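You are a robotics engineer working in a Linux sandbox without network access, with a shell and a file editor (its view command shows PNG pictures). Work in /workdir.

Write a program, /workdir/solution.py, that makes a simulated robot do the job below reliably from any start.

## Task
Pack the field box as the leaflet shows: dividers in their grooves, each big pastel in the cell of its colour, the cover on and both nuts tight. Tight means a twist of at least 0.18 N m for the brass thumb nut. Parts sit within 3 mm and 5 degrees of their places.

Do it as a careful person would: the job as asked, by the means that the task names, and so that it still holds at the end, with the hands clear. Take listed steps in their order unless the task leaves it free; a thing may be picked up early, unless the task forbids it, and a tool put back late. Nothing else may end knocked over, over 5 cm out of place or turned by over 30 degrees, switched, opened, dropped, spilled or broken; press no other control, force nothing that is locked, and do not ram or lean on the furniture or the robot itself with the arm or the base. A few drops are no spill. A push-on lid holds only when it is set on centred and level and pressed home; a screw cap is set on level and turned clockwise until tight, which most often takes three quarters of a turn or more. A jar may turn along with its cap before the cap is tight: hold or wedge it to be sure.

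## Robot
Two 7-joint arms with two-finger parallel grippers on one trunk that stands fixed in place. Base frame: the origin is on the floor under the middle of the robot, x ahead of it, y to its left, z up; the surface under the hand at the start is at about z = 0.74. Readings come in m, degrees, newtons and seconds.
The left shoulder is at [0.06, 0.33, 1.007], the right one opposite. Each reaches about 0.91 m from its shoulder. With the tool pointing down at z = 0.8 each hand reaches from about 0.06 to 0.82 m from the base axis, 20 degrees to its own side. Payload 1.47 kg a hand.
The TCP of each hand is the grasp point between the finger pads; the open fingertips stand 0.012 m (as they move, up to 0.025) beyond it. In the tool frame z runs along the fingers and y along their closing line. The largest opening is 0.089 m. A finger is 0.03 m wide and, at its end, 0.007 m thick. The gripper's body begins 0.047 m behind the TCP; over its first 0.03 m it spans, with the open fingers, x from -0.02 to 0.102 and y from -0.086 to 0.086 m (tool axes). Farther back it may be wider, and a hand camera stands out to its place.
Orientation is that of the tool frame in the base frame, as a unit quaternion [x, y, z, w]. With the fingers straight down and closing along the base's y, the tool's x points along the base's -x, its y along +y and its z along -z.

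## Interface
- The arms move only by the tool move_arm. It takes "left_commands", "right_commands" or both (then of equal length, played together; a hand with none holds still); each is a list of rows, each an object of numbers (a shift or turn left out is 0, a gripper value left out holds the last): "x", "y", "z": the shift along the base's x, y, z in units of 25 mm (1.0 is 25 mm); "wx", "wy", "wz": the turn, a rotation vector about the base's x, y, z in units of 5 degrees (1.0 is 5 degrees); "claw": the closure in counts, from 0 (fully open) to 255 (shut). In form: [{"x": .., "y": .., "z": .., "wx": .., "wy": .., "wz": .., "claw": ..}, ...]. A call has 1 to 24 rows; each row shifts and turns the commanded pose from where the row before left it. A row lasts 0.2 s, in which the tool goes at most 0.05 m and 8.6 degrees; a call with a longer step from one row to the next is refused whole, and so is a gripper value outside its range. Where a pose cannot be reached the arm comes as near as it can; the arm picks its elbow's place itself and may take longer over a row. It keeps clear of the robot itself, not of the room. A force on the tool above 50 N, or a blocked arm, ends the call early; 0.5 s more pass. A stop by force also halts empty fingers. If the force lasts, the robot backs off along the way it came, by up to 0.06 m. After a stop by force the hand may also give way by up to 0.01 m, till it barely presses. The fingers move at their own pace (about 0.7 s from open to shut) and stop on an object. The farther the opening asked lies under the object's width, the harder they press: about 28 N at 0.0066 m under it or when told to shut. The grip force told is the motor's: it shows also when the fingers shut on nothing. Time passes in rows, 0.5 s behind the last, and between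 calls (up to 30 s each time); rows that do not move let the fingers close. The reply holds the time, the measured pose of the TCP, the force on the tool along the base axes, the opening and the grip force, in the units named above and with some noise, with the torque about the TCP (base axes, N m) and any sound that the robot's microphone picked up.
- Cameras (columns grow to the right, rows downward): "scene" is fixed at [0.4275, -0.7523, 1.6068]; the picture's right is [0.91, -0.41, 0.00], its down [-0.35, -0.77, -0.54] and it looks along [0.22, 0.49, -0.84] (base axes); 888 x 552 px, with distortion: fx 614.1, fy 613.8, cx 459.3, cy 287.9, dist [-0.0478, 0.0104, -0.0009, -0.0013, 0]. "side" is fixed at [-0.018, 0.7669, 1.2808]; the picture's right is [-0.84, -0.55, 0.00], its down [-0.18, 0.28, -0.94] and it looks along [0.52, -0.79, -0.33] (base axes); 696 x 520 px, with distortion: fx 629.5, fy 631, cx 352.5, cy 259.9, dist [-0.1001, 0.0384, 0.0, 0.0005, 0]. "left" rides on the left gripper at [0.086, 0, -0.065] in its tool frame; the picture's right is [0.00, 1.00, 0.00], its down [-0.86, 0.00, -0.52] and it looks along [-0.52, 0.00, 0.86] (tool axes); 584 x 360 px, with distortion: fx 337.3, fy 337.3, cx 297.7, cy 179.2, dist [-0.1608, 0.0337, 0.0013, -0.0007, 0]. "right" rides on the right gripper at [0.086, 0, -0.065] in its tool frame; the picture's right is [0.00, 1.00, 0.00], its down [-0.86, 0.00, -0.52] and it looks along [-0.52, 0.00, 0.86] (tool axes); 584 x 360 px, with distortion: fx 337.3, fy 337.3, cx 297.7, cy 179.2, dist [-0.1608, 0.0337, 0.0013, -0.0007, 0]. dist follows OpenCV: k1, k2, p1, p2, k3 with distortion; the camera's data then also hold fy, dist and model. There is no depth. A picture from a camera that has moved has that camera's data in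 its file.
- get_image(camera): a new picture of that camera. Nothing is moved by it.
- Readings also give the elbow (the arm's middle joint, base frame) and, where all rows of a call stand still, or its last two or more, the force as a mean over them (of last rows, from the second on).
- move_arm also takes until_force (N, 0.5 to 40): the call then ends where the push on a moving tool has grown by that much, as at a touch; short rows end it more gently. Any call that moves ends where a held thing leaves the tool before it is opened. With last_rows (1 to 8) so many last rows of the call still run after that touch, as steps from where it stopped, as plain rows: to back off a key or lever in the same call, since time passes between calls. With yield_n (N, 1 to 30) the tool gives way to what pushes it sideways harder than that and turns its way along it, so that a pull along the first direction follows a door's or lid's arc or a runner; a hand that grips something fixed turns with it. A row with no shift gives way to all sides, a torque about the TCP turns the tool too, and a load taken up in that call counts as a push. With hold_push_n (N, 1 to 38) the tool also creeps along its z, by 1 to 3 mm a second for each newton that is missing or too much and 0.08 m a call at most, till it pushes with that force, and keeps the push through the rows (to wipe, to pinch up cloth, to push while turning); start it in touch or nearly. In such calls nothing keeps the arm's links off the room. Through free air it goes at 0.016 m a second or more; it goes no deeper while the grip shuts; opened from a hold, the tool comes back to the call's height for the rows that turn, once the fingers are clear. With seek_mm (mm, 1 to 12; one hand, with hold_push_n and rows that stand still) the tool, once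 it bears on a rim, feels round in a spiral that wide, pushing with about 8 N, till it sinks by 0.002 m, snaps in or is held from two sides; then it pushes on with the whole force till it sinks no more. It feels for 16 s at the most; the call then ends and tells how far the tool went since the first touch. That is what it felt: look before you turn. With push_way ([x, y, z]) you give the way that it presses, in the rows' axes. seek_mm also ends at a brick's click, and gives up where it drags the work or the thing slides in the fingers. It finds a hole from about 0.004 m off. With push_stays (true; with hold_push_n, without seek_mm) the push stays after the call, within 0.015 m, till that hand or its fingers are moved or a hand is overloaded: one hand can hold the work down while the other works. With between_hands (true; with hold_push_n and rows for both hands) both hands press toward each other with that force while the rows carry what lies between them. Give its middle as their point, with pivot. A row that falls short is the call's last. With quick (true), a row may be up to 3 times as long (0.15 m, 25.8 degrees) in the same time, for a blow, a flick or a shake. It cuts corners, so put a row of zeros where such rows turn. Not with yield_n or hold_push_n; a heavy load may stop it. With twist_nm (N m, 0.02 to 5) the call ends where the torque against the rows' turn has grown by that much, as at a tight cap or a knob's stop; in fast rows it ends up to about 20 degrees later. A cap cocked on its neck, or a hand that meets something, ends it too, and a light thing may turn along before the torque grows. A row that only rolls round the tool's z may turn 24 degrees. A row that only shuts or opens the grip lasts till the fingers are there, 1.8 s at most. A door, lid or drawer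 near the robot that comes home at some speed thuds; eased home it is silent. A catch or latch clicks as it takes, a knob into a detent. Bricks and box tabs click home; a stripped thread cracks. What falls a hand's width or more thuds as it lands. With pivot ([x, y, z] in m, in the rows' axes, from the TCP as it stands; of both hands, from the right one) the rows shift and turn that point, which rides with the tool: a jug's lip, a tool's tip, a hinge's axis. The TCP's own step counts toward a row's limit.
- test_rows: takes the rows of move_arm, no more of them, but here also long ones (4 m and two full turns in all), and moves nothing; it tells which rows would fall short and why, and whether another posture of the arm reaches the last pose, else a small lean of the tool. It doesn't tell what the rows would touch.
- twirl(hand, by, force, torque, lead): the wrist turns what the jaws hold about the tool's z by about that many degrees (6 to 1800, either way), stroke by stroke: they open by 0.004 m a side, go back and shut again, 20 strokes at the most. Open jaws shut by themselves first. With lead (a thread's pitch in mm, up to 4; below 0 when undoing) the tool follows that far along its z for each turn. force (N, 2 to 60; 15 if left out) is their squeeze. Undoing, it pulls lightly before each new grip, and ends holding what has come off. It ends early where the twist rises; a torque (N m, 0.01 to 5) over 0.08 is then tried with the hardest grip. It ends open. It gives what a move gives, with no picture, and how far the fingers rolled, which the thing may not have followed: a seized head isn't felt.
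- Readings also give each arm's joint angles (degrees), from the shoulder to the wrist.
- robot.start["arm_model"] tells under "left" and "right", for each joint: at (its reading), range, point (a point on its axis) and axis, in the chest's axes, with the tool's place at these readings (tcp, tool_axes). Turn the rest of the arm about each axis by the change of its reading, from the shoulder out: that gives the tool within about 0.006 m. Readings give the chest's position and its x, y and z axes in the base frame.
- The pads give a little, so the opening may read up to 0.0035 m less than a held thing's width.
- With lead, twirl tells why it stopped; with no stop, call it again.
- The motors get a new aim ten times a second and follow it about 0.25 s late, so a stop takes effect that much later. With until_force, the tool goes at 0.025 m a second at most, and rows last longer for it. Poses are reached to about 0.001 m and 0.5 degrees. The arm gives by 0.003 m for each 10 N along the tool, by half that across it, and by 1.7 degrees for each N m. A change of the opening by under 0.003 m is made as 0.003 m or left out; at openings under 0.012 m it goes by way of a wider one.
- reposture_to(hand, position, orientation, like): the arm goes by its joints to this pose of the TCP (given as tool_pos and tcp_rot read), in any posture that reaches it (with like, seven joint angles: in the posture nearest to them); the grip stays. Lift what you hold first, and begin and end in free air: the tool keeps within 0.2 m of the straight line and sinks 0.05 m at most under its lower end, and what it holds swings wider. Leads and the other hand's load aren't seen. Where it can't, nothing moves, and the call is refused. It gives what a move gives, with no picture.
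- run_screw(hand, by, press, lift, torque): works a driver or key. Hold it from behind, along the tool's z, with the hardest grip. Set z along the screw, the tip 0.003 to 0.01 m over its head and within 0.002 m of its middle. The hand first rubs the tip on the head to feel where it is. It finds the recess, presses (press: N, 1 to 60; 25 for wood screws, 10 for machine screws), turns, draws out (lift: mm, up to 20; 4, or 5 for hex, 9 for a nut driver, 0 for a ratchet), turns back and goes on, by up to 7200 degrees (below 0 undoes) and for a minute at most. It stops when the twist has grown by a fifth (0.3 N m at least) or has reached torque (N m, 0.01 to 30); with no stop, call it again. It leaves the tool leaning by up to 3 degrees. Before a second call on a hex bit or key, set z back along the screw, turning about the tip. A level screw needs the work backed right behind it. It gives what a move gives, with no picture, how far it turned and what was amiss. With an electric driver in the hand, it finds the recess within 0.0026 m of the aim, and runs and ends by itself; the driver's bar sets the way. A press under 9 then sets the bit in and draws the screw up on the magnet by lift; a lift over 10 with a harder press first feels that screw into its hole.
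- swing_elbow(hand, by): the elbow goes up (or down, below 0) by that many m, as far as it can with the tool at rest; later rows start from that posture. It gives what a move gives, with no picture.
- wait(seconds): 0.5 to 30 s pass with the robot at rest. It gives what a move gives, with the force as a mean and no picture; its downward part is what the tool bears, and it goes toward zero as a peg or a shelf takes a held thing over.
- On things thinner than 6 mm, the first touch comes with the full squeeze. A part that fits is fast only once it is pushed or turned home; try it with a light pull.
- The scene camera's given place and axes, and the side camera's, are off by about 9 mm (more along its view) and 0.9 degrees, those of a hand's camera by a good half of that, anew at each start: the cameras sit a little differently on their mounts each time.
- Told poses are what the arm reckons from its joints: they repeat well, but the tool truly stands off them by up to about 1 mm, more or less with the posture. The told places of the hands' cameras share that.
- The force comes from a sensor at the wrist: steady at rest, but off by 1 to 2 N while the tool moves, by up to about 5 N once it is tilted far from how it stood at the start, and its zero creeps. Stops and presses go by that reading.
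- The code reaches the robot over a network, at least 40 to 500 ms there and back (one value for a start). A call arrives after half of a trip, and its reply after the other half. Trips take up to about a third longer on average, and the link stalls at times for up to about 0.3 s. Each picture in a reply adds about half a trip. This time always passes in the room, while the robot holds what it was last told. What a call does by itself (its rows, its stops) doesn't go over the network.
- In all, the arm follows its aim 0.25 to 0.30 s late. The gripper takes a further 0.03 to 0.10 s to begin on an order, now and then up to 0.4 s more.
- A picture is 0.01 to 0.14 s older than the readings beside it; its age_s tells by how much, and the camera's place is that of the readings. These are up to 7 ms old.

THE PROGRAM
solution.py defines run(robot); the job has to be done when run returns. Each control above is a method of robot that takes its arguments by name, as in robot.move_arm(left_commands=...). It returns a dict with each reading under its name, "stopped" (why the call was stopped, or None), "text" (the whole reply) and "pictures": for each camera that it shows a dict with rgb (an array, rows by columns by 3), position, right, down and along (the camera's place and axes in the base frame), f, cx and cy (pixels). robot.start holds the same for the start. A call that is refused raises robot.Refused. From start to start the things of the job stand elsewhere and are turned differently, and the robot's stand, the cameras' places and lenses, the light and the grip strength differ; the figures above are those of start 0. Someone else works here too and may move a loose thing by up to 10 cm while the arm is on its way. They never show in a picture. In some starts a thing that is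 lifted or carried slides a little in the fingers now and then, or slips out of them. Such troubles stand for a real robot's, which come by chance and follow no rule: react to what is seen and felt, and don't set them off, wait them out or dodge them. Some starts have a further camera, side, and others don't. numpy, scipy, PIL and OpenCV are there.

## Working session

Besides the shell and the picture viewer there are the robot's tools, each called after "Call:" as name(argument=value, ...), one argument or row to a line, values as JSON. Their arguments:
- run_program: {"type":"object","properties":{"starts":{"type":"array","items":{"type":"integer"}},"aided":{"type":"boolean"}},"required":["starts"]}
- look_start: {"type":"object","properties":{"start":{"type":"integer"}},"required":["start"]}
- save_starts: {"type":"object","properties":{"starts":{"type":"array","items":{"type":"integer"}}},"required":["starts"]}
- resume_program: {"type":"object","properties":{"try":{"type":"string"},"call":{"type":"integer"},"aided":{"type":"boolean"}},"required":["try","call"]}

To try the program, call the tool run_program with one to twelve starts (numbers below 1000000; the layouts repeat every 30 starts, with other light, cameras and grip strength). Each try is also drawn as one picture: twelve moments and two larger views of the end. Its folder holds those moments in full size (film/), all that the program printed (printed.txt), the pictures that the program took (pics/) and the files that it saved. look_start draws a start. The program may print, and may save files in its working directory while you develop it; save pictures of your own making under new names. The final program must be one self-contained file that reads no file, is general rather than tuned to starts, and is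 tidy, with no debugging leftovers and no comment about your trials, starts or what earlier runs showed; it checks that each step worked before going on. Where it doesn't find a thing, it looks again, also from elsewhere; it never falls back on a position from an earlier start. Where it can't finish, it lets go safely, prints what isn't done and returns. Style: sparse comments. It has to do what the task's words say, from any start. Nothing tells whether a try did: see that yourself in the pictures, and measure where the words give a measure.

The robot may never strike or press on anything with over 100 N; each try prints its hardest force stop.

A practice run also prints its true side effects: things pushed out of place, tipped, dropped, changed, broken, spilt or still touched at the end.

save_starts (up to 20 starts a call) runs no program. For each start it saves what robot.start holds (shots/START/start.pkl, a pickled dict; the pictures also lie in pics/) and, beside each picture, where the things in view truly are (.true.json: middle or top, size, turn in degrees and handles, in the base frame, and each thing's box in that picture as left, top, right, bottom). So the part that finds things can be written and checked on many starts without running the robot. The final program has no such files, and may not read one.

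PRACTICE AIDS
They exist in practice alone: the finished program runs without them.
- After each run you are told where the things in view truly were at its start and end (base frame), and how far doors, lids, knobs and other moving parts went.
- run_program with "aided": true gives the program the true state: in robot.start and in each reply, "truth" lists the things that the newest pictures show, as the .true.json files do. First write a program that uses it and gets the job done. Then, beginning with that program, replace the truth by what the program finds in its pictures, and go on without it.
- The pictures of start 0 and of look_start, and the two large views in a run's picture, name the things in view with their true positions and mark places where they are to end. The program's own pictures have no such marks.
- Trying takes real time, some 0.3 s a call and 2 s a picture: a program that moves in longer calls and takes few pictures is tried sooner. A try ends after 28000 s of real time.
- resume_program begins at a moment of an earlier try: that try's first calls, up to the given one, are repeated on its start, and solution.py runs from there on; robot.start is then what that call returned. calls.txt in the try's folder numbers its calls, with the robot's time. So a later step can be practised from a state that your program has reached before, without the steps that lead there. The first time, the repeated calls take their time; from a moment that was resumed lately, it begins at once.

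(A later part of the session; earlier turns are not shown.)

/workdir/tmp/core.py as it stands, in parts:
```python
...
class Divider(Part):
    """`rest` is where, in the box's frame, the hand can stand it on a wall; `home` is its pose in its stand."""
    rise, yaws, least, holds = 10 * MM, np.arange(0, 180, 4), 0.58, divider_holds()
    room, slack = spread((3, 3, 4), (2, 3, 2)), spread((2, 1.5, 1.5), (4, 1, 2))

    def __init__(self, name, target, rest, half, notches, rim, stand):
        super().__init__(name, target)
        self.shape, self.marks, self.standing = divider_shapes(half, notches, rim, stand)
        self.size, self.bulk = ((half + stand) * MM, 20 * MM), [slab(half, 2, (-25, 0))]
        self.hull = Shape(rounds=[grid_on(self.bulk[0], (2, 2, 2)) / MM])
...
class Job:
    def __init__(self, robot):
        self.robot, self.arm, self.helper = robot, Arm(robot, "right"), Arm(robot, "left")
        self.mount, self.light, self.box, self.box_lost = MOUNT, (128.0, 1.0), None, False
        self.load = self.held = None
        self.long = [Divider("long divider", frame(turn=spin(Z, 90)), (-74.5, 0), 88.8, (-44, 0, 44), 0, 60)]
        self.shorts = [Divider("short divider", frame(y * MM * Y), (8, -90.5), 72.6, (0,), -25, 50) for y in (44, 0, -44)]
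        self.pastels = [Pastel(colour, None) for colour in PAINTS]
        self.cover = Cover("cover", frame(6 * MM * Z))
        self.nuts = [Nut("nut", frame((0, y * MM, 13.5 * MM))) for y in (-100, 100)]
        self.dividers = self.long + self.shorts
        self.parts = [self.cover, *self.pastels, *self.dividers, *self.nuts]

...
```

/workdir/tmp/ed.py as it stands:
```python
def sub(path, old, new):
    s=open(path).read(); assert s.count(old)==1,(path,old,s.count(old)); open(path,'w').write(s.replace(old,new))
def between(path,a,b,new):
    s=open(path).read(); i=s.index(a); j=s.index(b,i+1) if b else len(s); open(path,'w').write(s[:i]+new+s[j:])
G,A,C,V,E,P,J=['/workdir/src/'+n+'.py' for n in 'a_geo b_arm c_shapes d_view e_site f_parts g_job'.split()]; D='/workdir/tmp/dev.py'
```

```bash
cd /workdir; for s in 2 6 7 8; do echo "--- $s"; grep -E "==|\*\*|!!|sight|located|chose|in place|END|HEARD" runs/022_start$s/log.txt | cut -c1-220; done
```

```text
--- 2
== long divider call 21 t=39 real=106
  located long divider (597.6 -199.1 775.9 y90.0 p0.0 t0.0)  ERR(-0.4 0.9 0.4 y0.0 tilt0)
  chose 0.00 [597.6 -173.1 786.9|0.0 0.0 90.0] rel [26.0 0.0 11.0|0.0 0.0 0.0] (0.004, 0.02, True, 0.0) [-53  19  66 125  -8  45 -73]
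  in place long divider True [0.5 -0.0 -0.5|0.1 0.1 -0.1] 0.92  OFF(0.8 0.4 -12.9 y0) ERR(-0.7 0.0 -0.0 y-0.0 tilt0)
== short divider call 78 t=149 real=259
  located short divider (612.3 60.0 774.9 y90.0 p-0.0 t0.0)  ERR(-0.7 0.0 -0.6 y0.0 tilt0)
  chose 0.40 [612.3 84.3 785.8|4.0 0.0 90.0] rel [24.3 0.0 10.9|0.0 -4.0 0.0] (0.004, 0.02, True, 0.0) [ -4  38  49  96 -24  50 -39]
  in place short divider True [0.2 0.2 -0.3|0.4 0.0 -0.1] 0.91  OFF(0.0 0.0 -13.5 y0) ERR(-0.9 0.3 -0.6 y-0.0 tilt0)
== short divider call 130 t=217 real=402
  located short divider (554.2 60.2 775.6 y90.1 p-0.0 t0.0)  ERR(-0.8 0.2 0.1 y0.1 tilt0)
  chose 0.00 [554.2 86.2 786.6|-0.0 0.0 90.1] rel [26.0 0.0 11.0|0.0 0.0 0.0] (0.004, 0.02, True, 0.0) [ -7  30  51 109 -19  44 -37]
  ** forced drop of short divider row 0 of 3
  !! move: it slipped out of the fingers
== short divider call 145 t=237 real=431
   sight short divider strayed 3 views to 26 r 0.17 (556.2 61.2 774.9 y90.1 p-0.3 t6.1)  ERR(-1.1 0.1 -1.6 y0.1 tilt5) cpu 15
   sight short divider strayed 2 views to 28 r 0.03 (556.2 61.5 775.3 y90.1 p-0.2 t4.0)  ERR(-0.7 0.5 -1.2 y0.1 tilt5) cpu 7
  located short divider (556.2 61.5 775.3 y90.1 p-0.2 t4.0)  ERR(-0.7 0.5 -1.2 y0.1 tilt5)
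  chose 0.00 [556.9 87.5 786.2|-0.2 4.0 90.1] rel [26.0 0.0 11.0|0.0 0.0 0.0] (0.004, 0.02, True, 0.0) [ -8  32  53 108 -23  45 -35]
  in place short divider True [-0.3 -0.0 -0.3|0.2 0.1 -0.1] 0.91  OFF(0.0 0.0 -13.5 y0) ERR(-0.9 -0.2 -0.4 y-0.1 tilt0)
== short divider call 207 t=340 real=629
  located short divider (567.6 -459.3 774.6 y90.0 p-0.0 t0.0)  ERR(-0.4 0.7 -0.9 y0.0 tilt0)
  chose 0.00 [567.5 -433.3 785.6|-0.0 0.0 90.0] rel [26.0 0.0 11.0|0.0 0.0 0.0] (0.004, 0.02, True, 0.0) [ -6  27  -1  97 -14  54  90]
  in place short divider True [1.4 -0.3 -0.4|0.1 0.1 -0.1] 0.93  OFF(1.0 -1.0 -13.5 y0) ERR(-0.2 0.6 -0.8 y0.0 tilt0)
END t=394 cpu=65 ['cover', 'green pastel', 'teal pastel', 'blue pastel', 'purple pastel', 'yellow pastel', 'orange pastel', 'red pastel', 'brown pastel', 'nut', 'nut']
--- 6
== long divider call 21 t=43 real=112
  located long divider (597.6 -199.3 775.5 y90.1 p0.0 t0.0)  ERR(-0.4 0.7 -0.0 y0.1 tilt0)
  chose 0.00 [597.6 -173.3 786.5|0.0 0.0 90.1] rel [26.0 0.0 11.0|0.0 0.0 0.0] (0.004, 0.02, True, 0.0) [-53  19  65 125  -8  44 -73]
  in place long divider True [0.5 -0.2 -0.3|-0.1 0.1 0.1] 0.91  OFF(0.4 0.3 -12.7 y0) ERR(-0.2 0.2 -0.1 y0.2 tilt0)
== short divider call 59 t=145 real=249
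  located short divider (612.5 60.3 774.8 y90.0 p-0.0 t0.0)  ERR(-0.5 0.3 -0.7 y0.0 tilt0)
  chose 0.40 [612.5 84.5 785.7|4.0 0.0 90.0] rel [24.3 0.0 10.9|0.0 -4.0 0.0] (0.004, 0.02, True, 0.0) [ -5  39  50  96 -25  50 -39]
  !! put_divider: it does not lie in the fingers as it should
== short divider call 147 t=280 real=530
  located short divider (612.9 64.5 775.7 y89.9 p0.0 t0.0)  ERR(-0.1 0.5 -0.8 y-0.1 tilt0)
  chose 0.40 [613.0 88.8 786.6|4.0 -0.0 89.9] rel [24.3 0.0 10.9|0.0 -4.0 0.0] (0.004, 0.02, True, 0.0) [ -1  37  45  97 -21  49 -41]
  ** forced drop of short divider row 0 of 3
  !! move: it slipped out of the fingers
== short divider call 162 t=303 real=561
   sight short divider strayed 3 views to 24 r 0.17 (613.0 63.9 776.3 y90.0 p-0.1 t1.0)  ERR(-0.2 -0.1 -0.2 y0.0 tilt0) cpu 17
   sight short divider strayed 2 views to 26 r 0.03 (612.3 64.0 775.2 y90.0 p-0.1 t0.6)  ERR(-0.5 -0.0 -1.3 y0.0 tilt0) cpu 5
  located short divider (612.3 64.0 775.2 y90.0 p-0.1 t0.6)  ERR(-0.5 -0.0 -1.3 y0.0 tilt0)
  chose 0.40 [612.2 88.3 786.1|3.9 -0.6 90.0] rel [24.3 0.0 10.9|0.0 -4.0 0.0] (0.004, 0.02, True, 0.0) [ -1  37  46  96 -21  49 -40]
  in place short divider True [-0.1 -0.0 -0.2|0.6 0.0 -0.0] 0.87  OFF(-1.0 0.0 -13.5 y0) ERR(0.2 0.7 -0.0 y-0.0 tilt0)
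== short divider call 213 t=407 real=745
  located short divider (567.9 -459.6 775.2 y90.0 p-0.0 t0.0)  ERR(-0.1 0.4 -0.3 y0.0 tilt0)
  chose 0.00 [567.9 -485.6 786.2|-0.0 0.0 -90.0] rel [26.0 0.0 11.0|0.0 0.0 0.0] (0.004, 0.02, True, 0.0) [ -4  27  -4  97 -12  53  89]
  in place short divider True [-0.5 0.1 -0.5|0.0 0.1 -0.1] 0.91  OFF(-1.0 0.0 -13.5 y0) ERR(-0.2 0.6 -0.5 y-0.1 tilt0)
== short divider call 252 t=472 real=865
  located short divider (554.7 60.4 775.4 y90.1 p-0.0 t0.0)  ERR(-0.3 0.4 -0.1 y0.1 tilt0)
  chose 0.00 [554.6 86.4 786.3|-0.0 0.0 90.1] rel [26.0 0.0 11.0|0.0 0.0 0.0] (0.004, 0.02, True, 0.0) [ -4  29  48 109 -17  44 -39]
  ** forced drop of short divider row 11 of 14
  !! move: it slipped out of the fingers
== short divider call 267 t=499 real=901
   sight short divider strayed 3 views to 42 r 0.17 (683.3 -247.8 786.2 y17.4 p-0.7 t89.3)  OFF(-51.0 9.0 2.5 y18) ERR(-0.4 0.1 -0.9 y-0.6 tilt90) cpu 13
   sight short divider strayed 2 views to 44 r 0.03 (683.3 -247.8 786.2 y17.5 p-0.9 t89.1)  OFF(-50.3 8.6 3.4 y18) ERR(-0.5 0.1 -1.0 y-0.5 tilt90) cpu 5
   sight red pastel  2 views to 44 r 0.03 None  cpu 0
  located short divider (683.3 -247.8 786.2 y17.5 p-0.9 t89.1)  OFF(-50.3 8.6 3.4 y18) ERR(-0.5 0.1 -1.0 y-0.5 tilt90)
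  chose 4.00 [691.2 -231.8 810.9|-1.1 0.6 17.5] rel [12.0 25.1 -12.5|-90.0 -0.0 0.0] (0.025, 0.04, False, 0.003) [ -7  25  23 103 -14  41   5]
  in place short divider True [0.1 0.3 -0.1|-0.1 0.0 0.1] 0.89  OFF(0.0 1.0 -13.5 y0) ERR(-0.6 -0.4 -0.1 y0.1 tilt0)
END t=624 cpu=86 ['cover', 'green pastel', 'teal pastel', 'blue pastel', 'purple pastel', 'yellow pastel', 'orange pastel', 'red pastel', 'brown pastel', 'nut', 'nut']
--- 7
== long divider call 21 t=38 real=101
  located long divider (547.5 -249.7 774.7 y90.0 p0.0 t0.0)  ERR(-0.5 0.3 -0.8 y0.0 tilt0)
  chose 0.00 [547.5 -223.7 785.7|0.0 0.0 90.0] rel [26.0 0.0 11.0|0.0 0.0 0.0] (0.004, 0.02, True, 0.0) [-47  -2  52 136  18  45 -98]
  in place long divider True [-0.1 0.2 -0.7|0.4 0.0 0.1] 0.89  OFF(0.2 -0.6 -12.9 y0) ERR(-0.5 0.5 -0.3 y0.1 tilt0)
== short divider call 57 t=128 real=224
  located short divider (562.2 10.4 774.6 y90.0 p0.0 t0.0)  ERR(-0.8 0.4 -0.9 y0.0 tilt0)
  chose 0.00 [562.2 36.4 785.6|0.0 0.0 90.0] rel [26.0 0.0 11.0|0.0 0.0 0.0] (0.004, 0.02, True, 0.0) [ 11  17  24 115   3  41 -58]
  in place short divider True [0.1 -0.2 -0.8|1.0 0.1 0.0] 0.87  OFF(-1.0 0.0 -13.5 y0) ERR(0.2 0.5 -0.7 y0.1 tilt0)
== short divider call 99 t=187 real=344
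  located short divider (517.8 -509.6 775.0 y90.0 p0.0 t0.0)  ERR(-0.2 0.4 -0.5 y0.0 tilt0)
  chose 0.00 [517.8 -535.6 785.9|0.0 0.0 -90.0] rel [26.0 0.0 11.0|0.0 0.0 0.0] (0.004, 0.02, True, 0.0) [  6  21 -22 108  -4  48  78]
  ** forced drop of short divider row 0 of 3
  !! move: it slipped out of the fingers
== short divider call 114 t=208 real=376
   sight short divider strayed 3 views to 26 r 0.17 (518.3 -509.3 776.2 y90.3 p-0.5 t1.8)  ERR(-0.1 0.6 0.8 y0.3 tilt0) cpu 16
   sight short divider strayed 2 views to 28 r 0.03 (517.6 -509.5 774.9 y90.2 p0.1 t0.8)  ERR(-0.3 0.6 -0.6 y0.2 tilt0) cpu 4
  located short divider (517.6 -509.5 774.9 y90.2 p0.1 t0.8)  ERR(-0.3 0.6 -0.6 y0.2 tilt0)
  chose 0.00 [517.5 -535.5 785.8|0.1 -0.8 -89.8] rel [26.0 0.0 11.0|0.0 0.0 0.0] (0.004, 0.02, True, 0.0) [ -7  20  -7 108 -11  48  82]
  in place short divider True [-0.0 -0.1 -0.5|0.6 0.1 -0.0] 0.90  OFF(-1.0 0.0 -13.5 y0) ERR(-0.2 0.6 -0.4 y0.0 tilt0)
== short divider call 159 t=286 real=510
  located short divider (504.4 10.4 775.0 y90.1 p0.0 t0.0)  ERR(-0.6 0.4 -0.5 y0.1 tilt0)
  chose 0.00 [504.3 36.4 786.0|0.0 0.0 90.1] rel [26.0 0.0 11.0|0.0 0.0 0.0] (0.004, 0.02, True, 0.0) [ -9  12  49 126   0  37 -52]
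  in place short divider True [-0.0 0.2 -0.4|0.1 0.1 -0.1] 0.91  OFF(-1.0 0.0 -13.5 y0) ERR(-0.1 0.7 -0.2 y-0.0 tilt0)
END t=363 cpu=62 ['cover', 'green pastel', 'teal pastel', 'blue pastel', 'purple pastel', 'yellow pastel', 'orange pastel', 'red pastel', 'brown pastel', 'nut', 'nut']
--- 8
== long divider call 21 t=44 real=110
  located long divider (597.8 -199.7 774.6 y90.1 p0.0 t0.0)  ERR(-0.2 0.3 -0.9 y0.1 tilt0)
  chose 0.00 [597.8 -173.7 785.6|0.0 0.0 90.1] rel [26.0 0.0 11.0|0.0 0.0 0.0] (0.004, 0.02, True, 0.0) [-54  20  67 125  -9  44 -72]
  in place long divider True [0.1 -0.1 -0.3|-0.3 0.0 -0.1] 0.91  OFF(0.1 -0.5 -13.0 y0) ERR(0.1 0.6 0.2 y0.1 tilt0)
== short divider call 78 t=168 real=291
  located short divider (612.6 60.3 775.0 y90.1 p0.0 t0.0)  ERR(-0.4 0.3 -0.5 y0.1 tilt0)
  chose 0.40 [612.5 84.5 785.9|4.0 0.0 90.1] rel [24.3 0.0 10.9|0.0 -4.0 0.0] (0.004, 0.02, True, 0.0) [ 14  30  24  97  -3  47 -52]
  in place short divider True [0.8 -0.2 -0.7|0.7 0.1 0.1] 0.89  OFF(0.0 0.0 -13.5 y0) ERR(0.3 0.2 -0.2 y0.2 tilt0)
== short divider call 122 t=240 real=430
  located short divider (554.5 60.3 774.7 y90.1 p0.0 t0.0)  ERR(-0.5 0.3 -0.8 y0.1 tilt0)
  chose 0.00 [554.5 86.3 785.6|0.0 0.0 90.1] rel [26.0 0.0 11.0|0.0 0.0 0.0] (0.004, 0.02, True, 0.0) [ 13  22  28 110  -1  42 -50]
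  ** forced drop of short divider row 0 of 3
  !! move: it slipped out of the fingers
== short divider call 137 t=265 real=464
   sight short divider strayed 3 views to 26 r 0.17 (551.5 58.7 775.1 y90.1 p0.0 t7.6)  ERR(-0.8 0.7 -0.3 y0.1 tilt9) cpu 17
   sight short divider strayed 2 views to 28 r 0.03 (551.6 58.3 774.8 y90.1 p0.0 t2.8)  ERR(-1.8 0.3 -0.7 y0.1 tilt9) cpu 6
  located short divider (551.6 58.3 774.8 y90.1 p0.0 t2.8)  ERR(-1.8 0.3 -0.7 y0.1 tilt9)
  chose 0.00 [551.0 84.3 785.8|0.0 -2.8 90.1] rel [26.0 0.0 11.0|0.0 0.0 0.0] (0.004, 0.02, True, 0.0) [  9  22  32 111  -4  41 -47]
  !! move: it slipped out of the fingers
== short divider call 157 t=322 real=550
   sight short divider strayed 3 views to 32 r 0.17 (624.3 -81.9 760.2 y58.9 p-0.9 t72.3)  ERR(0.1 0.2 -0.6 y-0.1 tilt75) cpu 10
   sight short divider strayed 2 views to 34 r 0.03 (624.3 -81.8 759.9 y59.0 p-0.9 t72.5)  ERR(0.0 0.3 -0.8 y-0.0 tilt75) cpu 5
  located short divider (624.3 -81.8 759.9 y59.0 p-0.9 t72.5)  ERR(0.0 0.3 -0.8 y-0.0 tilt75)
  chose 5.50 [619.5 -64.5 781.1|-2.1 -1.7 59.0] rel [12.0 24.3 -6.0|-75.0 -0.0 0.0] (0.025, 0.04, False, 0.003) [  4  22  24 113  -4  36 -29]
  in place short divider True [0.6 0.5 -1.1|0.5 0.1 0.0] 0.90  OFF(0.0 1.0 -13.5 y0) ERR(0.1 -0.0 -0.8 y0.2 tilt0)
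== short divider call 214 t=443 real=770
  located short divider (568.0 -459.7 775.5 y90.1 p0.0 t0.0)  ERR(-0.0 0.3 0.0 y0.1 tilt0)
  chose 0.00 [568.0 -485.7 786.5|0.0 -0.0 -89.9] rel [26.0 0.0 11.0|0.0 0.0 0.0] (0.004, 0.02, True, 0.0) [  6  28 -17  97  -4  53  83]
  ** forced drop of short divider row 11 of 13
  !! move: it slipped out of the fingers
== short divider call 229 t=471 real=808
   sight short divider strayed 3 views to 44 r 0.17 (704.0 -291.3 786.3 y154.8 p0.2 t88.1)  OFF(-32.0 -58.0 2.5 y-25) ERR(-0.3 0.4 -1.1 y-0.2 tilt90) cpu 10
   sight short divider strayed 2 views to 46 r 0.03 (704.2 -291.7 785.7 y154.9 p0.1 t88.3)  OFF(-32.0 -58.0 2.5 y-25) ERR(-0.1 0.0 -1.6 y-0.1 tilt90) cpu 6
  located short divider (704.2 -291.7 785.7 y154.9 p0.1 t88.3)  OFF(-32.0 -58.0 2.5 y-25) ERR(-0.1 0.0 -1.6 y-0.1 tilt90)
  chose 4.30 [698.6 -303.7 810.5|1.6 -0.6 -25.1] rel [0.0 -25.1 -12.5|90.0 0.0 0.0] (0.025, 0.04, False, 0.003) [12 37 -2 81 -7 51 40]
  in place short divider True [-0.0 -0.0 -0.8|0.4 0.1 0.2] 0.91  OFF(-1.0 0.0 -13.5 y0) ERR(0.1 0.5 -0.3 y0.3 tilt0)
END t=582 cpu=95 ['cover', 'green pastel', 'teal pastel', 'blue pastel', 'purple pastel', 'yellow pastel', 'orange pastel', 'red pastel', 'brown pastel', 'nut', 'nut']
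```

```bash
cd /workdir; awk '/call 59 /,/call 147/' runs/022_start6/log.txt | cut -c1-200
```

```text
== short divider call 59 t=145 real=249
  located short divider (612.5 60.3 774.8 y90.0 p-0.0 t0.0)  ERR(-0.5 0.3 -0.7 y0.0 tilt0)
  chose 0.40 [612.5 84.5 785.7|4.0 0.0 90.0] rel [24.3 0.0 10.9|0.0 -4.0 0.0] (0.004, 0.02, True, 0.0) [ -5  39  50  96 -25  50 -39]
    69 r grip 0.0 -> 4.1 F [0.1, -0.2, 0.2] z 785.9
    74 r feel [738.5 -289.5 828.9|-0.1 -4.0 -0.0] e [ 0.4  0.1 27.1] [0. 0. 0.] F [-0.3, 0.0, 1.1] w 4.1 TOUCH 
   squared [-0.0 0.0 -9.1|-0.0 0.0 0.0]
   held [-4.1 0.1 -0.0|-0.0 -0.0 -0.1] 0.61  ERR(-4.0 0.4 -10.2 y0.0 tilt0)
    81 steered [-0.  -0.2 -0.  -0.2] 830.8
    84 r feel [759.1 -155.5 819.8|0.0 -4.2 0.1] e [ 0.5  0.2 21. ] [ 0.  -0.3 -0. ] F [0.2, -0.3, 0.3] w 4.1 TOUCH 
    92 steered [ 0.2 -0.1  0.2 -0.1] 822.4
    93 r feel [758.8 -155.9 819.6|0.0 -4.2 0.1] e [0.5 0.1 2.8] [0. 0. 0.] F [0.0, -0.6, 0.7] w 4.1 TOUCH 
    98 steered [ 0.1 -0.1  0.   0. ] 822.1
    99 r feel [759.0 -155.1 819.9|0.0 -3.7 0.1] e [0.1 0.2 3.1] [0. 0. 0.] F [-0.2, -0.7, 0.8] w 4.1 TOUCH 
    103 steered [-0.1  0.1 -0.1  0.1] 821.8
    104 r feel [759.3 -156.4 819.9|0.0 -3.7 0.1] e [ 0.3 -0.3  3.1] [-0.1 -0.  -0. ] F [-0.2, -0.8, 0.7] w 4.1 TOUCH 
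    113 steered [0.2 0.1 0.2 0.1] 821.6
    114 r feel [758.4 -155.1 819.5|0.0 -4.2 0.1] e [0.4 0.4 2.7] [0. 0. 0.] F [0.2, -0.8, 1.0] w 4.1 TOUCH 
    117 steered [ 0.2 -0.2  0.2 -0.1] 822.4
    118 r feel [759.8 -154.9 819.9|0.0 -3.8 0.1] e [0.3 0.7 3.1] [-0.1 -0.  -0. ] F [0.0, -0.6, 0.7] w 4.1 TOUCH 
    127 steered [-0.  -0.1 -0.  -0.1] 821.9
    128 r feel [758.6 -156.2 819.8|0.0 -3.7 0.1] e [0.  0.3 3. ] [0. 0. 0.] F [0.2, -0.8, 0.8] w 4.1 TOUCH 
    132 steered [-0.2 -0.2 -0.2 -0.2] 821.0
    133 r feel [758.1 -155.0 819.6|0.0 -4.2 0.1] e [0.3 0.2 2.8] [0. 0. 0.] F [0.1, -0.7, 1.0] w 4.1 TOUCH 
    139 r feel [738.5 -288.0 819.9|0.2 -3.9 -0.1] e [0.4 1.  9.1] [ 0.1  0.2 -0.1] F [0.3, 1.5, 1.2] w 4.1 TOUCH 
  !! put_divider: it does not lie in the fingers as it should
    145 r grip 20.0 -> 20.0 F [0.2, -0.6, 0.3] z 792.4
== short divider call 147 t=280 real=530
```

```bash
cd /workdir; awk '/call 21 /,/call 78/' runs/022_start2/log.txt | cut -c1-200; echo; awk '/call 21 /,/call 78/' runs/022_start8/log.txt | cut -c1-200;  awk '/call 145 /,/call 207/' runs/022_start2/log.txt | cut -c1-200
```

```text
== long divider call 21 t=39 real=106
  located long divider (597.6 -199.1 775.9 y90.0 p0.0 t0.0)  ERR(-0.4 0.9 0.4 y0.0 tilt0)
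  chose 0.00 [597.6 -173.1 786.9|0.0 0.0 90.0] rel [26.0 0.0 11.0|0.0 0.0 0.0] (0.004, 0.02, True, 0.0) [-53  19  66 125  -8  45 -73]
    32 r grip 0.0 -> 4.0 F [-0.2, 0.0, 0.1] z 787.1
    37 r feel [656.4 -199.7 820.4|-0.2 -0.3 -89.9] e [ 0.6  0.3 18.9] [ 0.2 -0.3 -0.1] F [-0.7, -0.4, 1.3] w 4.0 TOUCH 
   squared [-0.0 -0.0 -0.9|0.0 0.0 -0.0]
   held [-0.2 0.1 0.0|-0.1 0.0 -0.3] 0.71  ERR(-1.3 0.8 -1.8 y-0.2 tilt0)
    53 steered [-0.5 -0.1  0.4 -0. ] 823.6
    54 r feel [730.3 -224.5 817.7|-0.7 -0.2 -89.5] e [-0.1  0.2  0.1] [ 0.  -0.  -0.2] F [-0.1, 0.0, 0.1] w 4.0 TOUCH 
    67 steered [ 0.5  0.2 -0.   0.2] 822.7
    71 r feel [730.1 -224.5 794.2|-0.2 0.1 -89.8] e [0.1 0.2 3.6] [-0.2  0.1  0. ] F [-0.3, 0.2, 1.1] w 4.0 TOUCH 
    72 r grip 14.0 -> 14.0 F [-0.5, 0.3, 0.4] z 794.1
  in place long divider True [0.5 -0.0 -0.5|0.1 0.1 -0.1] 0.92  OFF(0.8 0.4 -12.9 y0) ERR(-0.7 0.0 -0.0 y-0.0 tilt0)
== short divider call 78 t=149 real=259

== long divider call 21 t=44 real=110
  located long divider (597.8 -199.7 774.6 y90.1 p0.0 t0.0)  ERR(-0.2 0.3 -0.9 y0.1 tilt0)
  chose 0.00 [597.8 -173.7 785.6|0.0 0.0 90.1] rel [26.0 0.0 11.0|0.0 0.0 0.0] (0.004, 0.02, True, 0.0) [-54  20  67 125  -9  44 -72]
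    32 r grip 0.0 -> 4.0 F [-0.6, 0.1, 0.2] z 786.1
    37 r feel [657.1 -199.0 820.1|-0.3 -0.0 -90.0] e [ 0.6  0.3 17.7] [ 0.3 -0.2  0. ] F [-0.4, -0.1, 0.2] w 4.0 TOUCH 
   squared [-0.0 -0.0 0.2|0.0 -0.1 0.0]
   held [-0.2 0.0 0.0|-0.0 -0.0 0.0] 0.89  ERR(-0.1 0.5 -0.7 y0.0 tilt0)
    53 steered [-1.5  0.4 -0.4  0.4] 821.0
    54 r feel [731.1 -225.1 819.5|-0.5 0.5 -89.5] e [0.9 0.  2.2] [0. 0. 0.] F [0.2, 0.2, -0.6] w 4.0 TOUCH 
    67 steered [ 0.4 -0.2  0.  -0.2] 822.8
    71 r feel [731.1 -225.4 794.1|-0.2 -0.1 -90.0] e [0.  0.  3.8] [-0.3  0.  -0. ] F [-0.2, -0.2, 0.7] w 4.0 TOUCH 
    72 r grip 14.0 -> 14.1 F [-0.2, 0.0, -0.3] z 793.9
  in place long divider True [0.1 -0.1 -0.3|-0.3 0.0 -0.1] 0.91  OFF(0.1 -0.5 -13.0 y0) ERR(0.1 0.6 0.2 y0.1 tilt0)
== short divider call 78 t=168 real=291
== short divider call 145 t=237 real=431
   sight short divider strayed 3 views to 26 r 0.17 (556.2 61.2 774.9 y90.1 p-0.3 t6.1)  ERR(-1.1 0.1 -1.6 y0.1 tilt5) cpu 15
   sight short divider strayed 2 views to 28 r 0.03 (556.2 61.5 775.3 y90.1 p-0.2 t4.0)  ERR(-0.7 0.5 -1.2 y0.1 tilt5) cpu 7
  located short divider (556.2 61.5 775.3 y90.1 p-0.2 t4.0)  ERR(-0.7 0.5 -1.2 y0.1 tilt5)
  chose 0.00 [556.9 87.5 786.2|-0.2 4.0 90.1] rel [26.0 0.0 11.0|0.0 0.0 0.0] (0.004, 0.02, True, 0.0) [ -8  32  53 108 -23  45 -35]
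    161 r grip 0.0 -> 4.0 F [-2.4, -0.1, 0.9] z 786.3
    166 r feel [738.5 -290.7 827.7|0.1 -0.3 0.1] e [ 0.   0.4 26.5] [0. 0. 0.] F [-0.7, -0.2, 0.8] w 4.0 TOUCH 
   squared [-0.0 -0.0 -8.5|-0.0 0.0 -0.0]
   held [-0.7 0.3 0.0|0.0 0.0 -0.2] 0.67  ERR(-1.5 0.4 -9.3 y-0.2 tilt0)
    181 steered [-0.   0.3 -0.   0.1] 830.3
    184 r feel [756.6 -200.2 805.8|0.0 -0.5 0.1] e [0.1 0.  8.1] [0. 0. 0.] F [-0.7, 0.3, 0.9] w 4.0 TOUCH 
    187 steered [ 0.  -0.1  0.  -0. ] 808.1
    188 r feel [756.2 -200.5 805.6|-0.1 -0.1 0.3] e [-0.3  0.2  2.8] [-0.1  0.1  0.1] F [-0.3, 0.3, 0.8] w 4.0 TOUCH 
    197 steered [ 0.3  0.1  0.3 -0.1] 807.6
    201 r grip 14.0 -> 14.0 F [-0.2, -0.2, 0.0] z 796.6
  in place short divider True [-0.3 -0.0 -0.3|0.2 0.1 -0.1] 0.91  OFF(0.0 0.0 -13.5 y0) ERR(-0.9 -0.2 -0.4 y-0.1 tilt0)
== short divider call 207 t=340 real=629
```

```bash
cd /workdir; grep -h -B1 -A1 "squared" runs/02[12]_start*/log.txt | grep -v '^--' | paste - - - | cut -c1-260 | awk '{print}' | sed 's/  */ /g'
```

```text
 37 r feel [657.2 -199.5 819.6|0.0 0.0 -89.9] e [ 0.2 0.5 18.2] [0. 0. 0.] F [0.0, 0.3, 0.4] w 4.0 TOUCH 	 squared [-0.0 0.0 -0.1|-0.0 0.1 0.0]	 held [-0.1 0.1 0.0|-0.0 -0.0 -0.0] 0.84 ERR(-0.0 0.0 -1.3 y0.0 tilt0)
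 37 r feel [607.5 -199.8 820.9|0.2 -0.2 -89.8] e [ 0.8 0.8 18.3] [ 0. -0. 0.1] F [0.1, -0.5, 1.0] w 4.0 TOUCH 	 squared [0.0 -0.0 -0.3|0.0 -0.1 0.0]	 held [-0.1 -0.1 0.0|-0.1 -0.0 -0.0] 0.64 ERR(0.4 0.0 -1.2 y0.1 tilt0)
 37 r feel [657.4 -199.7 820.8|-0.3 0.2 -89.8] e [ 1.6 -0.1 19. ] [0. 0. 0.] F [0.0, -0.5, 0.4] w 3.9 TOUCH 	 squared [-0.0 0.0 -0.9|0.0 0.2 0.0]	 held [-0.1 0.0 0.0|-0.0 -0.0 -0.1] 0.86 ERR(0.0 -0.1 -0.6 y-0.5 tilt0)
 37 r feel [657.3 -199.3 820.1|0.1 -0.2 -89.8] e [ 0.5 0.6 18.6] [-0.1 -0.2 -0. ] F [0.2, -0.2, 0.4] w 3.8 TOUCH 	 squared [-0.0 -0.0 -0.6|-0.0 0.0 -0.0]	 held [-0.2 -0.2 0.0|-0.1 -0.0 0.2] 0.62 ERR(-0.2 -0.4 -1.0 y0.3 tilt0)
 37 r feel [657.6 -199.1 820.0|0.2 -0.2 -90.0] e [ 0.8 0.2 18.5] [ 0.2 -0.2 0.1] F [-0.1, -0.4, 0.1] w 3.8 TOUCH 	 squared [0.0 -0.0 -0.5|0.0 -0.0 0.0]	 held [2.5 -0.2 0.0|0.1 -0.0 -0.0] 0.76 ERR(-0.2 -1.9 0.3 y-0.2 tilt2)
 37 r feel [607.0 -300.8 820.9|-0.6 -0.3 -90.2] e [ 0.4 -0.2 18.4] [ 0.2 -0.3 0. ] F [-0.3, 0.0, 0.8] w 3.9 TOUCH 	 squared [-0.0 -0.0 -0.4|0.0 0.1 -0.0]	 held [-0.1 0.0 0.0|-0.0 -0.0 -0.1] 0.92 ERR(-0.2 -2.0 -0.4 y-0.1 tilt0)
 37 r feel [657.3 -249.7 821.2|-0.4 -0.1 -90.4] e [ 0.7 -0.2 18.5] [-0. -0.2 -0.1] F [-0.3, 0.5, 0.5] w 4.0 TOUCH 	 squared [-0.0 -0.0 -0.4|0.0 0.2 -0.0]	 held [-0.4 0.2 0.0|0.0 -0.0 -0.1] 0.84 ERR(0.5 -0.0 -1.2 y0.0 tilt0)
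 69 r feel [739.5 -339.8 828.8|0.1 -0.0 -0.2] e [ 0. 0.7 26.5] [ 0.1 -0. 0. ] F [-0.4, 0.4, 0.4] w 4.0 TOUCH 	 squared [0.0 -0.0 -8.5|0.0 -0.0 0.0]	 held [0.1 0.2 -0.0|0.0 -0.0 0.0] 0.64 ERR(0.3 -0.1 -8.4 y-0.1 tilt0)
 37 r feel [657.3 -199.9 821.4|-0.1 -0.2 -90.0] e [ 0.3 0. 18.2] [ 0.2 -0.3 0. ] F [0.1, 0.2, 0.6] w 4.1 TOUCH 	 squared [0.0 -0.0 -0.2|0.0 -0.0 0.0]	 held [-0.2 -0.3 0.0|0.0 -0.0 0.0] 0.81 ERR(-0.5 0.1 -0.4 y-0.4 tilt0)
 70 r feel [739.4 -290.8 829.2|0.1 0.3 -0.3] e [ 0.2 0.2 25.4] [ 0.1 -0. -0. ] F [0.0, 0.1, 0.4] w 4.1 TOUCH 	 squared [0.0 -0.0 -7.5|-0.0 -0.2 0.0]	 held [0.6 -0.3 -0.0|0.1 -0.0 0.1] 0.76 ERR(1.0 -1.1 -4.8 y0.2 tilt4)
 37 r feel [656.5 -199.2 820.2|-0.2 -0.1 -90.1] e [ 0.7 0.1 19. ] [-0.1 -0.2 -0.1] F [0.1, -0.5, 0.5] w 4.1 TOUCH 	 squared [-0.0 -0.0 -0.9|0.0 0.1 -0.0]	 held [-0.6 0.0 0.0|-0.0 -0.0 -0.1] 0.82 ERR(-0.1 -0.4 -1.6 y-0.1 tilt0)
 37 r feel [656.2 -199.7 820.9|0.1 -0.2 -89.8] e [ 0.4 0.2 18.5] [ 0. -0.3 -0.2] F [-0.4, 0.0, 0.1] w 4.0 TOUCH 	 squared [0.0 -0.0 -0.6|0.0 -0.1 0.0]	 held [-0.2 0.0 0.0|0.0 -0.0 -0.0] 0.88 ERR(-0.1 0.1 -0.0 y-0.3 tilt0)
 37 r feel [657.2 -200.6 820.6|0.0 -0.2 -89.9] e [ 1.1 0.3 18.8] [ 0.2 -0.2 0. ] F [-0.5, -0.2, 1.2] w 4.0 TOUCH 	 squared [-0.0 -0.0 -0.8|0.0 0.1 -0.0]	 held [0.1 0.1 -0.0|-0.0 0.0 -0.1] 0.71 ERR(-0.1 0.4 -0.7 y-0.0 tilt0)
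 37 r feel [656.4 -199.7 820.4|-0.2 -0.3 -89.9] e [ 0.6 0.3 18.9] [ 0.2 -0.3 -0.1] F [-0.7, -0.4, 1.3] w 4.0 TOUCH 	 squared [-0.0 -0.0 -0.9|0.0 0.0 -0.0]	 held [-0.2 0.1 0.0|-0.1 0.0 -0.3] 0.71 ERR(-1.3 0.8 -1.8 y-0.2 tilt0)
 93 r feel [737.9 -289.0 828.0|0.1 -3.7 0.5] e [ 0.1 -0.1 26. ] [-0. 0.1 0. ] F [-0.3, 0.3, 1.1] w 4.0 TOUCH 	 squared [0.0 -0.0 -8.1|0.0 -0.2 0.0]	 held [-0.4 0.2 0.0|-0.0 -0.0 -0.2] 0.70 ERR(-1.4 0.4 -9.0 y-0.2 tilt0)
 166 r feel [738.5 -290.7 827.7|0.1 -0.3 0.1] e [ 0. 0.4 26.5] [0. 0. 0.] F [-0.7, -0.2, 0.8] w 4.0 TOUCH 	 squared [-0.0 -0.0 -8.5|-0.0 0.0 -0.0]	 held [-0.7 0.3 0.0|0.0 0.0 -0.2] 0.67 ERR(-1.5 0.4 -9.3 y-0.2 tilt0)
 222 r feel [739.0 -291.6 827.6|0.3 -0.1 -0.0] e [-0.3 0.3 25. ] [-0. -0.1 -0. ] F [-0.5, -0.1, 0.7] w 4.0 TOUCH 	 squared [0.0 -0.0 -7.1|-0.0 -0.1 0.0]	 held [-0.3 0.2 0.0|-0.0 -0.0 -0.2] 0.62 ERR(-2.0 0.3 -9.1 y0.1 tilt0)
 37 r feel [657.1 -199.7 820.6|-0.2 -0.0 -89.9] e [ 0.4 -0.1 18.7] [-0.1 -0.1 0. ] F [-0.1, -0.5, 0.6] w 4.1 TOUCH 	 squared [-0.0 0.0 -0.7|-0.0 0.0 0.0]	 held [-0.5 0.0 0.0|-0.0 -0.0 -0.0] 0.91 ERR(-0.4 0.0 -1.3 y0.0 tilt1)
 74 r feel [738.5 -289.5 828.9|-0.1 -4.0 -0.0] e [ 0.4 0.1 27.1] [0. 0. 0.] F [-0.3, 0.0, 1.1] w 4.1 TOUCH 	 squared [-0.0 0.0 -9.1|-0.0 0.0 0.0]	 held [-4.1 0.1 -0.0|-0.0 -0.0 -0.1] 0.61 ERR(-4.0 0.4 -10.2 y0.0 tilt0)
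 183 r feel [738.2 -290.0 828.3|0.0 -3.8 0.0] e [ 0. 0.3 26.3] [0. 0. 0.] F [-0.2, -0.6, 1.1] w 4.1 TOUCH 	 squared [0.0 -0.0 -8.3|-0.0 -0.0 -0.0]	 held [0.2 0.0 -0.0|-0.0 -0.0 -0.1] 0.77 ERR(-0.4 -0.1 -9.2 y-0.1 tilt0)
 228 r feel [738.0 -290.7 828.3|-0.0 0.2 0.3] e [ 0.2 0.4 25.9] [-0.2 -0.1 0.1] F [0.0, -0.5, 1.0] w 4.1 TOUCH 	 squared [-0.0 -0.0 -7.9|-0.0 0.2 -0.0]	 held [0.2 0.1 -0.0|-0.0 -0.0 -0.1] 0.67 ERR(-0.6 0.1 -9.2 y0.2 tilt0)
 302 r feel [738.8 -291.2 829.3|-0.1 -4.2 -0.0] e [ 0.4 0.2 27.6] [-0.2 -0.1 -0. ] F [0.3, -0.5, 0.6] w 4.1 TOUCH 	 squared [-0.1 0.0 -9.5|-0.0 0.3 0.0]	 held [0.0 0.1 -0.0|-0.0 -0.0 -0.0] 0.69 ERR(-1.1 -0.3 -9.2 y-0.0 tilt0)
 37 r feel [606.9 -249.5 820.7|0.2 0.2 -90.3] e [ 0.4 0.1 17.8] [ 0.1 -0.1 -0. ] F [-0.1, 0.2, 0.5] w 4.0 TOUCH 	 squared [0.0 -0.0 0.3|-0.0 0.2 0.0]	 held [-0.1 0.1 0.0|0.0 -0.0 -0.1] 0.92 ERR(0.2 0.2 -1.4 y-0.3 tilt0)
 74 r feel [688.9 -338.0 819.8|-0.1 0.2 -0.1] e [ 0. 1.2 17.7] [ 0.1 0.1 -0. ] F [0.5, 2.1, 0.9] w 4.0 TOUCH 	 squared [-0.0 -0.0 0.3|0.0 -0.1 -0.0]	 held [0.5 0.1 0.0|0.1 -0.0 -0.0] 0.80 ERR(0.3 0.4 -1.6 y0.4 tilt0)
 135 r feel [688.2 -340.9 828.1|-0.3 -0.0 0.2] e [-0.3 0.1 26.4] [-0. 0.1 -0. ] F [-0.4, 0.6, 1.3] w 4.0 TOUCH 	 squared [0.0 0.1 -8.4|-0.0 -0.0 -0.0]	 held [-0.2 0.1 0.0|-0.0 0.0 -0.2] 0.77 ERR(0.1 -0.1 -9.2 y-0.1 tilt0)
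 174 r feel [688.2 -338.1 819.5|0.3 0.2 -0.3] e [ 0.3 1.9 18.4] [ 0.2 -0.1 0.1] F [1.1, 3.0, 0.9] w 4.0 TOUCH 	 squared [-0.0 -0.0 -0.3|0.0 0.1 -0.0]	 held [0.2 0.0 0.0|0.1 -0.0 0.0] 0.82 ERR(-0.5 0.4 -2.0 y0.2 tilt0)
 37 r feel [657.1 -199.0 820.1|-0.3 -0.0 -90.0] e [ 0.6 0.3 17.7] [ 0.3 -0.2 0. ] F [-0.4, -0.1, 0.2] w 4.0 TOUCH 	 squared [-0.0 -0.0 0.2|0.0 -0.1 0.0]	 held [-0.2 0.0 0.0|-0.0 -0.0 0.0] 0.89 ERR(-0.1 0.5 -0.7 y0.0 tilt0)
 95 r feel [740.2 -287.6 820.1|0.6 -4.1 0.1] e [ 1.1 2.1 17.9] [ 0.2 -0.1 0. ] F [0.1, 2.1, 0.3] w 4.0 TOUCH 	 squared [0.0 0.0 0.2|0.0 0.3 -0.0]	 held [-0.0 -0.1 0.0|0.0 -0.0 0.1] 0.92 ERR(-0.1 0.0 -1.2 y0.3 tilt0)
 193 r feel [738.1 -288.3 821.9|0.0 -3.4 0.2] e [-0.6 2.2 19.5] [0.1 0.1 0. ] F [-0.4, 2.1, 1.5] w 4.0 TOUCH 	 squared [0.0 0.0 -1.6|0.0 -0.2 -0.0]	 held [-2.0 -0.0 0.0|0.0 -0.0 0.1] 0.93 ERR(-0.7 0.4 -1.6 y0.1 tilt0)
 264 r feel [740.2 -290.9 829.4|-0.2 -4.5 -0.0] e [ 1.4 -0.1 27.9] [ 0. -0.1 0. ] F [0.1, 0.2, 0.1] w 4.0 TOUCH 	 squared [-0.0 0.0 -9.8|-0.0 0.3 0.0]	 held [0.6 0.2 -0.0|0.0 -0.0 -0.1] 0.86 ERR(0.0 0.9 -10.7 y-0.3 tilt1)
```

```bash
cd /workdir/tmp; python3 - <<'E'
from ed import *
sub(J,'(8, -90.5)','(30, -90.5)')
sub(P,'"""`rest` is where, in the box\'s frame, the hand can stand it on a wall;','"""`rest` is where in the box\'s frame the hand is when it stands it on a wall;')
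E
cd ..; grep -H "in place.*pastel" runs/0{1[0-9],2[0-9]}_start*/log.txt | grep OFF | sed 's/runs.//; s/.log.txt://' | cut -c1-170 | tail -70
```

```text
012_start1  in place green pastel True [0.7 1.7 1.5|-0.0 -0.0 -0.6] 0.34  OFF(0.0 2.0 0.0 y-1) ERR(0.5 -0.1 1.2 y0.4 tilt0)
012_start1  in place teal pastel False [3.7 3.2 0.3|0.0 0.0 -2.7] 0.41  OFF(4.0 3.0 0.0 y-3) ERR(-0.3 -0.1 0.2 y0.2 tilt0)
012_start19  in place green pastel True [1.1 -0.3 0.5|-0.0 0.0 0.0] 0.33  OFF(0.0 0.0 0.0 y-1) ERR(0.8 -0.7 -0.4 y0.9 tilt179)
012_start19  in place teal pastel False [0.8 3.1 -0.3|0.0 0.0 -1.0] 0.38  OFF(-1.0 3.0 0.0 y-1) ERR(1.4 -0.1 -1.1 y-0.1 tilt0)
012_start2  in place green pastel False [-1.7 -2.1 -1.0|0.0 0.0 -1.2] 0.26  OFF(0.0 -3.0 0.0 y0) ERR(-2.4 0.5 -2.2 y-1.1 tilt30)
014_start1  in place green pastel True [0.8 -1.1 0.1|-0.0 0.0 -1.3] 0.66  OFF(1.0 -1.0 0.0 y-1) ERR(-0.3 0.1 -0.3 y-0.4 tilt30)
015_start1  in place green pastel True [0.0 -1.6 0.3|0.0 0.0 -2.5] 0.57  OFF(0.0 -2.0 0.0 y-2) ERR(-0.1 0.3 0.3 y-0.5 tilt30)
015_start1  in place teal pastel True [0.2 -0.6 0.6|-0.0 0.0 -2.4] 0.51  OFF(-2.0 -1.0 0.0 y-2) ERR(2.0 0.1 0.3 y-0.6 tilt0)
015_start1  in place blue pastel True [-2.2 -1.0 0.0|-0.0 -0.0 -1.4] 0.61  OFF(-2.0 -2.0 0.0 y-1) ERR(-0.4 0.8 -0.5 y-0.5 tilt27)
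015_start1  in place purple pastel True [0.9 -0.5 0.3|-0.0 0.0 0.1] 0.63  OFF(0.0 0.0 0.0 y0) ERR(0.7 -0.1 0.1 y-0.0 tilt0)
015_start1  in place yellow pastel True [-0.3 0.0 0.6|-0.0 0.0 -1.1] 0.61  OFF(-1.0 0.0 0.0 y-1) ERR(0.7 0.6 0.5 y-0.2 tilt0)
015_start1  in place orange pastel True [-0.6 -1.5 -0.2|0.0 -0.0 -0.2] 0.72  OFF(0.0 -1.0 0.0 y0) ERR(-0.8 -0.2 -0.5 y-0.2 tilt0)
015_start1  in place red pastel True [-2.0 1.5 0.2|0.0 0.0 -0.8] 0.61  OFF(-2.0 2.0 0.0 y0) ERR(0.0 0.3 0.1 y-0.8 tilt0)
015_start1  in place brown pastel False [0.4 -8.6 0.7|-0.0 -0.0 -0.6] 0.67  OFF(0.0 -9.0 1.0 y0) ERR(0.4 0.7 -0.3 y-0.5 tilt75)
015_start1  in place brown pastel False [0.5 -2.4 0.4|-0.0 0.0 -0.5] 0.65  OFF(0.0 -3.0 1.0 y0) ERR(0.5 0.8 -0.6 y-0.5 tilt75)
015_start1  in place brown pastel True [0.4 -1.6 0.1|-0.0 -0.0 -0.1] 0.57  OFF(0.0 -2.0 1.0 y0) ERR(0.3 0.7 -1.2 y0.0 tilt75)
018_start1  in place green pastel True [0.4 -1.7 0.2|-0.0 0.0 -2.7] 0.58  OFF(0.0 -2.0 0.0 y-2) ERR(-0.1 0.5 -0.1 y-0.6 tilt30)
018_start1  in place teal pastel True [0.4 -0.8 0.6|-0.0 0.0 -2.6] 0.52  OFF(-2.0 0.0 0.0 y-2) ERR(2.2 -0.3 0.3 y-0.6 tilt0)
018_start1  in place yellow pastel True [-0.4 0.2 0.3|0.0 0.0 -1.2] 0.60  OFF(-1.0 0.0 0.0 y-1) ERR(0.3 0.3 0.0 y-0.2 tilt0)
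018_start1  in place orange pastel True [-0.3 -1.6 0.2|0.0 -0.0 0.2] 0.74  OFF(0.0 -1.0 0.0 y0) ERR(-0.4 -0.3 -0.4 y0.2 tilt0)
018_start1  in place red pastel True [-2.0 1.6 0.4|0.0 0.0 -0.9] 0.62  OFF(-2.0 2.0 0.0 y0) ERR(0.2 -0.1 0.5 y-0.9 tilt0)
018_start1  in place blue pastel True [-1.8 -1.0 -0.1|-0.0 -0.0 -1.5] 0.62  OFF(-2.0 -1.0 0.0 y-1) ERR(-0.0 0.4 -0.3 y-0.4 tilt27)
020_start3  in place green pastel True [-1.3 0.9 0.2|-0.0 0.0 0.5] 0.69  OFF(0.0 1.0 0.0 y0) ERR(-1.2 0.5 0.1 y0.4 tilt0)
020_start3  in place teal pastel False [3.5 2.1 0.8|-0.0 -0.0 -0.1] 0.55  OFF(5.0 2.0 0.0 y0) ERR(-1.7 0.4 0.5 y-0.3 tilt0)
020_start3  in place teal pastel True [0.8 -0.1 0.6|-0.0 0.0 0.8] 0.57  OFF(1.0 0.0 0.0 y0) ERR(-0.5 0.3 0.2 y0.7 tilt0)
020_start3  in place blue pastel True [-0.8 0.1 -0.1|0.0 0.0 0.5] 0.66  OFF(-1.0 1.0 0.0 y0) ERR(-0.1 -0.1 -0.4 y0.3 tilt27)
020_start3  in place purple pastel True [-0.0 1.2 0.3|-0.0 -0.0 2.7] 0.57  OFF(0.0 1.0 0.0 y2) ERR(-0.7 0.8 -0.1 y0.5 tilt0)
020_start3  in place yellow pastel True [-0.7 0.1 -0.3|-0.0 0.0 -1.4] 0.69  OFF(0.2 -0.8 -0.0 y-2) ERR(-0.9 0.9 -0.2 y0.4 tilt176)
020_start3  in place orange pastel True [2.1 -0.1 -0.2|0.0 -0.0 0.9] 0.67  OFF(3.2 -0.2 0.4 y0) ERR(-1.2 0.1 -0.6 y0.7 tilt0)
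020_start3  in place red pastel False [-2.8 -0.2 0.0|-0.0 -0.0 2.0] 0.64  OFF(-2.6 -0.6 -0.0 y1) ERR(-0.3 0.5 0.0 y0.7 tilt0)
020_start3  in place red pastel True [0.7 0.2 -0.0|-0.0 -0.0 2.1] 0.64  OFF(1.2 -0.7 -0.1 y1) ERR(-0.5 0.9 0.0 y0.8 tilt0)
020_start3  in place brown pastel True [0.2 1.4 -0.9|0.0 0.0 -0.7] 0.63  OFF(1.4 1.0 1.1 y-1) ERR(-1.2 0.4 -1.9 y0.0 tilt28)
020_start3  in place green pastel True [-0.9 1.0 0.3|0.0 -0.0 -0.3] 0.76  OFF(0.0 1.0 0.0 y0) ERR(-0.6 0.6 0.0 y-0.7 tilt0)
020_start3  in place teal pastel True [1.1 0.1 -0.1|-0.0 0.0 0.4] 0.67  OFF(1.0 0.0 0.0 y0) ERR(0.0 0.6 -0.4 y-0.0 tilt0)
020_start3  in place blue pastel True [-0.4 0.0 0.2|-0.0 0.0 0.3] 0.62  OFF(-1.0 1.0 0.0 y0) ERR(0.2 -0.4 -0.1 y-0.1 tilt27)
020_start3  in place purple pastel True [-0.0 1.1 -0.3|0.0 -0.0 2.5] 0.57  OFF(0.0 1.0 0.0 y2) ERR(-0.7 0.6 -0.6 y0.1 tilt0)
020_start3  in place yellow pastel True [-0.5 -0.4 0.6|0.0 -0.0 -2.1] 0.68  OFF(-0.2 -1.2 0.2 y-2) ERR(-0.2 0.8 0.4 y-0.5 tilt176)
020_start3  in place orange pastel True [1.9 -0.2 -0.3|0.0 -0.0 0.9] 0.70  OFF(3.0 -0.2 0.2 y0) ERR(-1.1 -0.0 -0.5 y0.6 tilt0)
020_start3  in place red pastel True [0.6 0.1 0.4|-0.0 -0.0 1.8] 0.63  OFF(1.3 -0.2 0.2 y1) ERR(-0.7 0.3 0.2 y0.4 tilt0)
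020_start3  in place brown pastel True [1.3 1.3 0.1|0.0 -0.0 0.2] 0.61  OFF(1.6 0.8 1.2 y-1) ERR(-0.3 0.5 -1.1 y0.9 tilt28)
```

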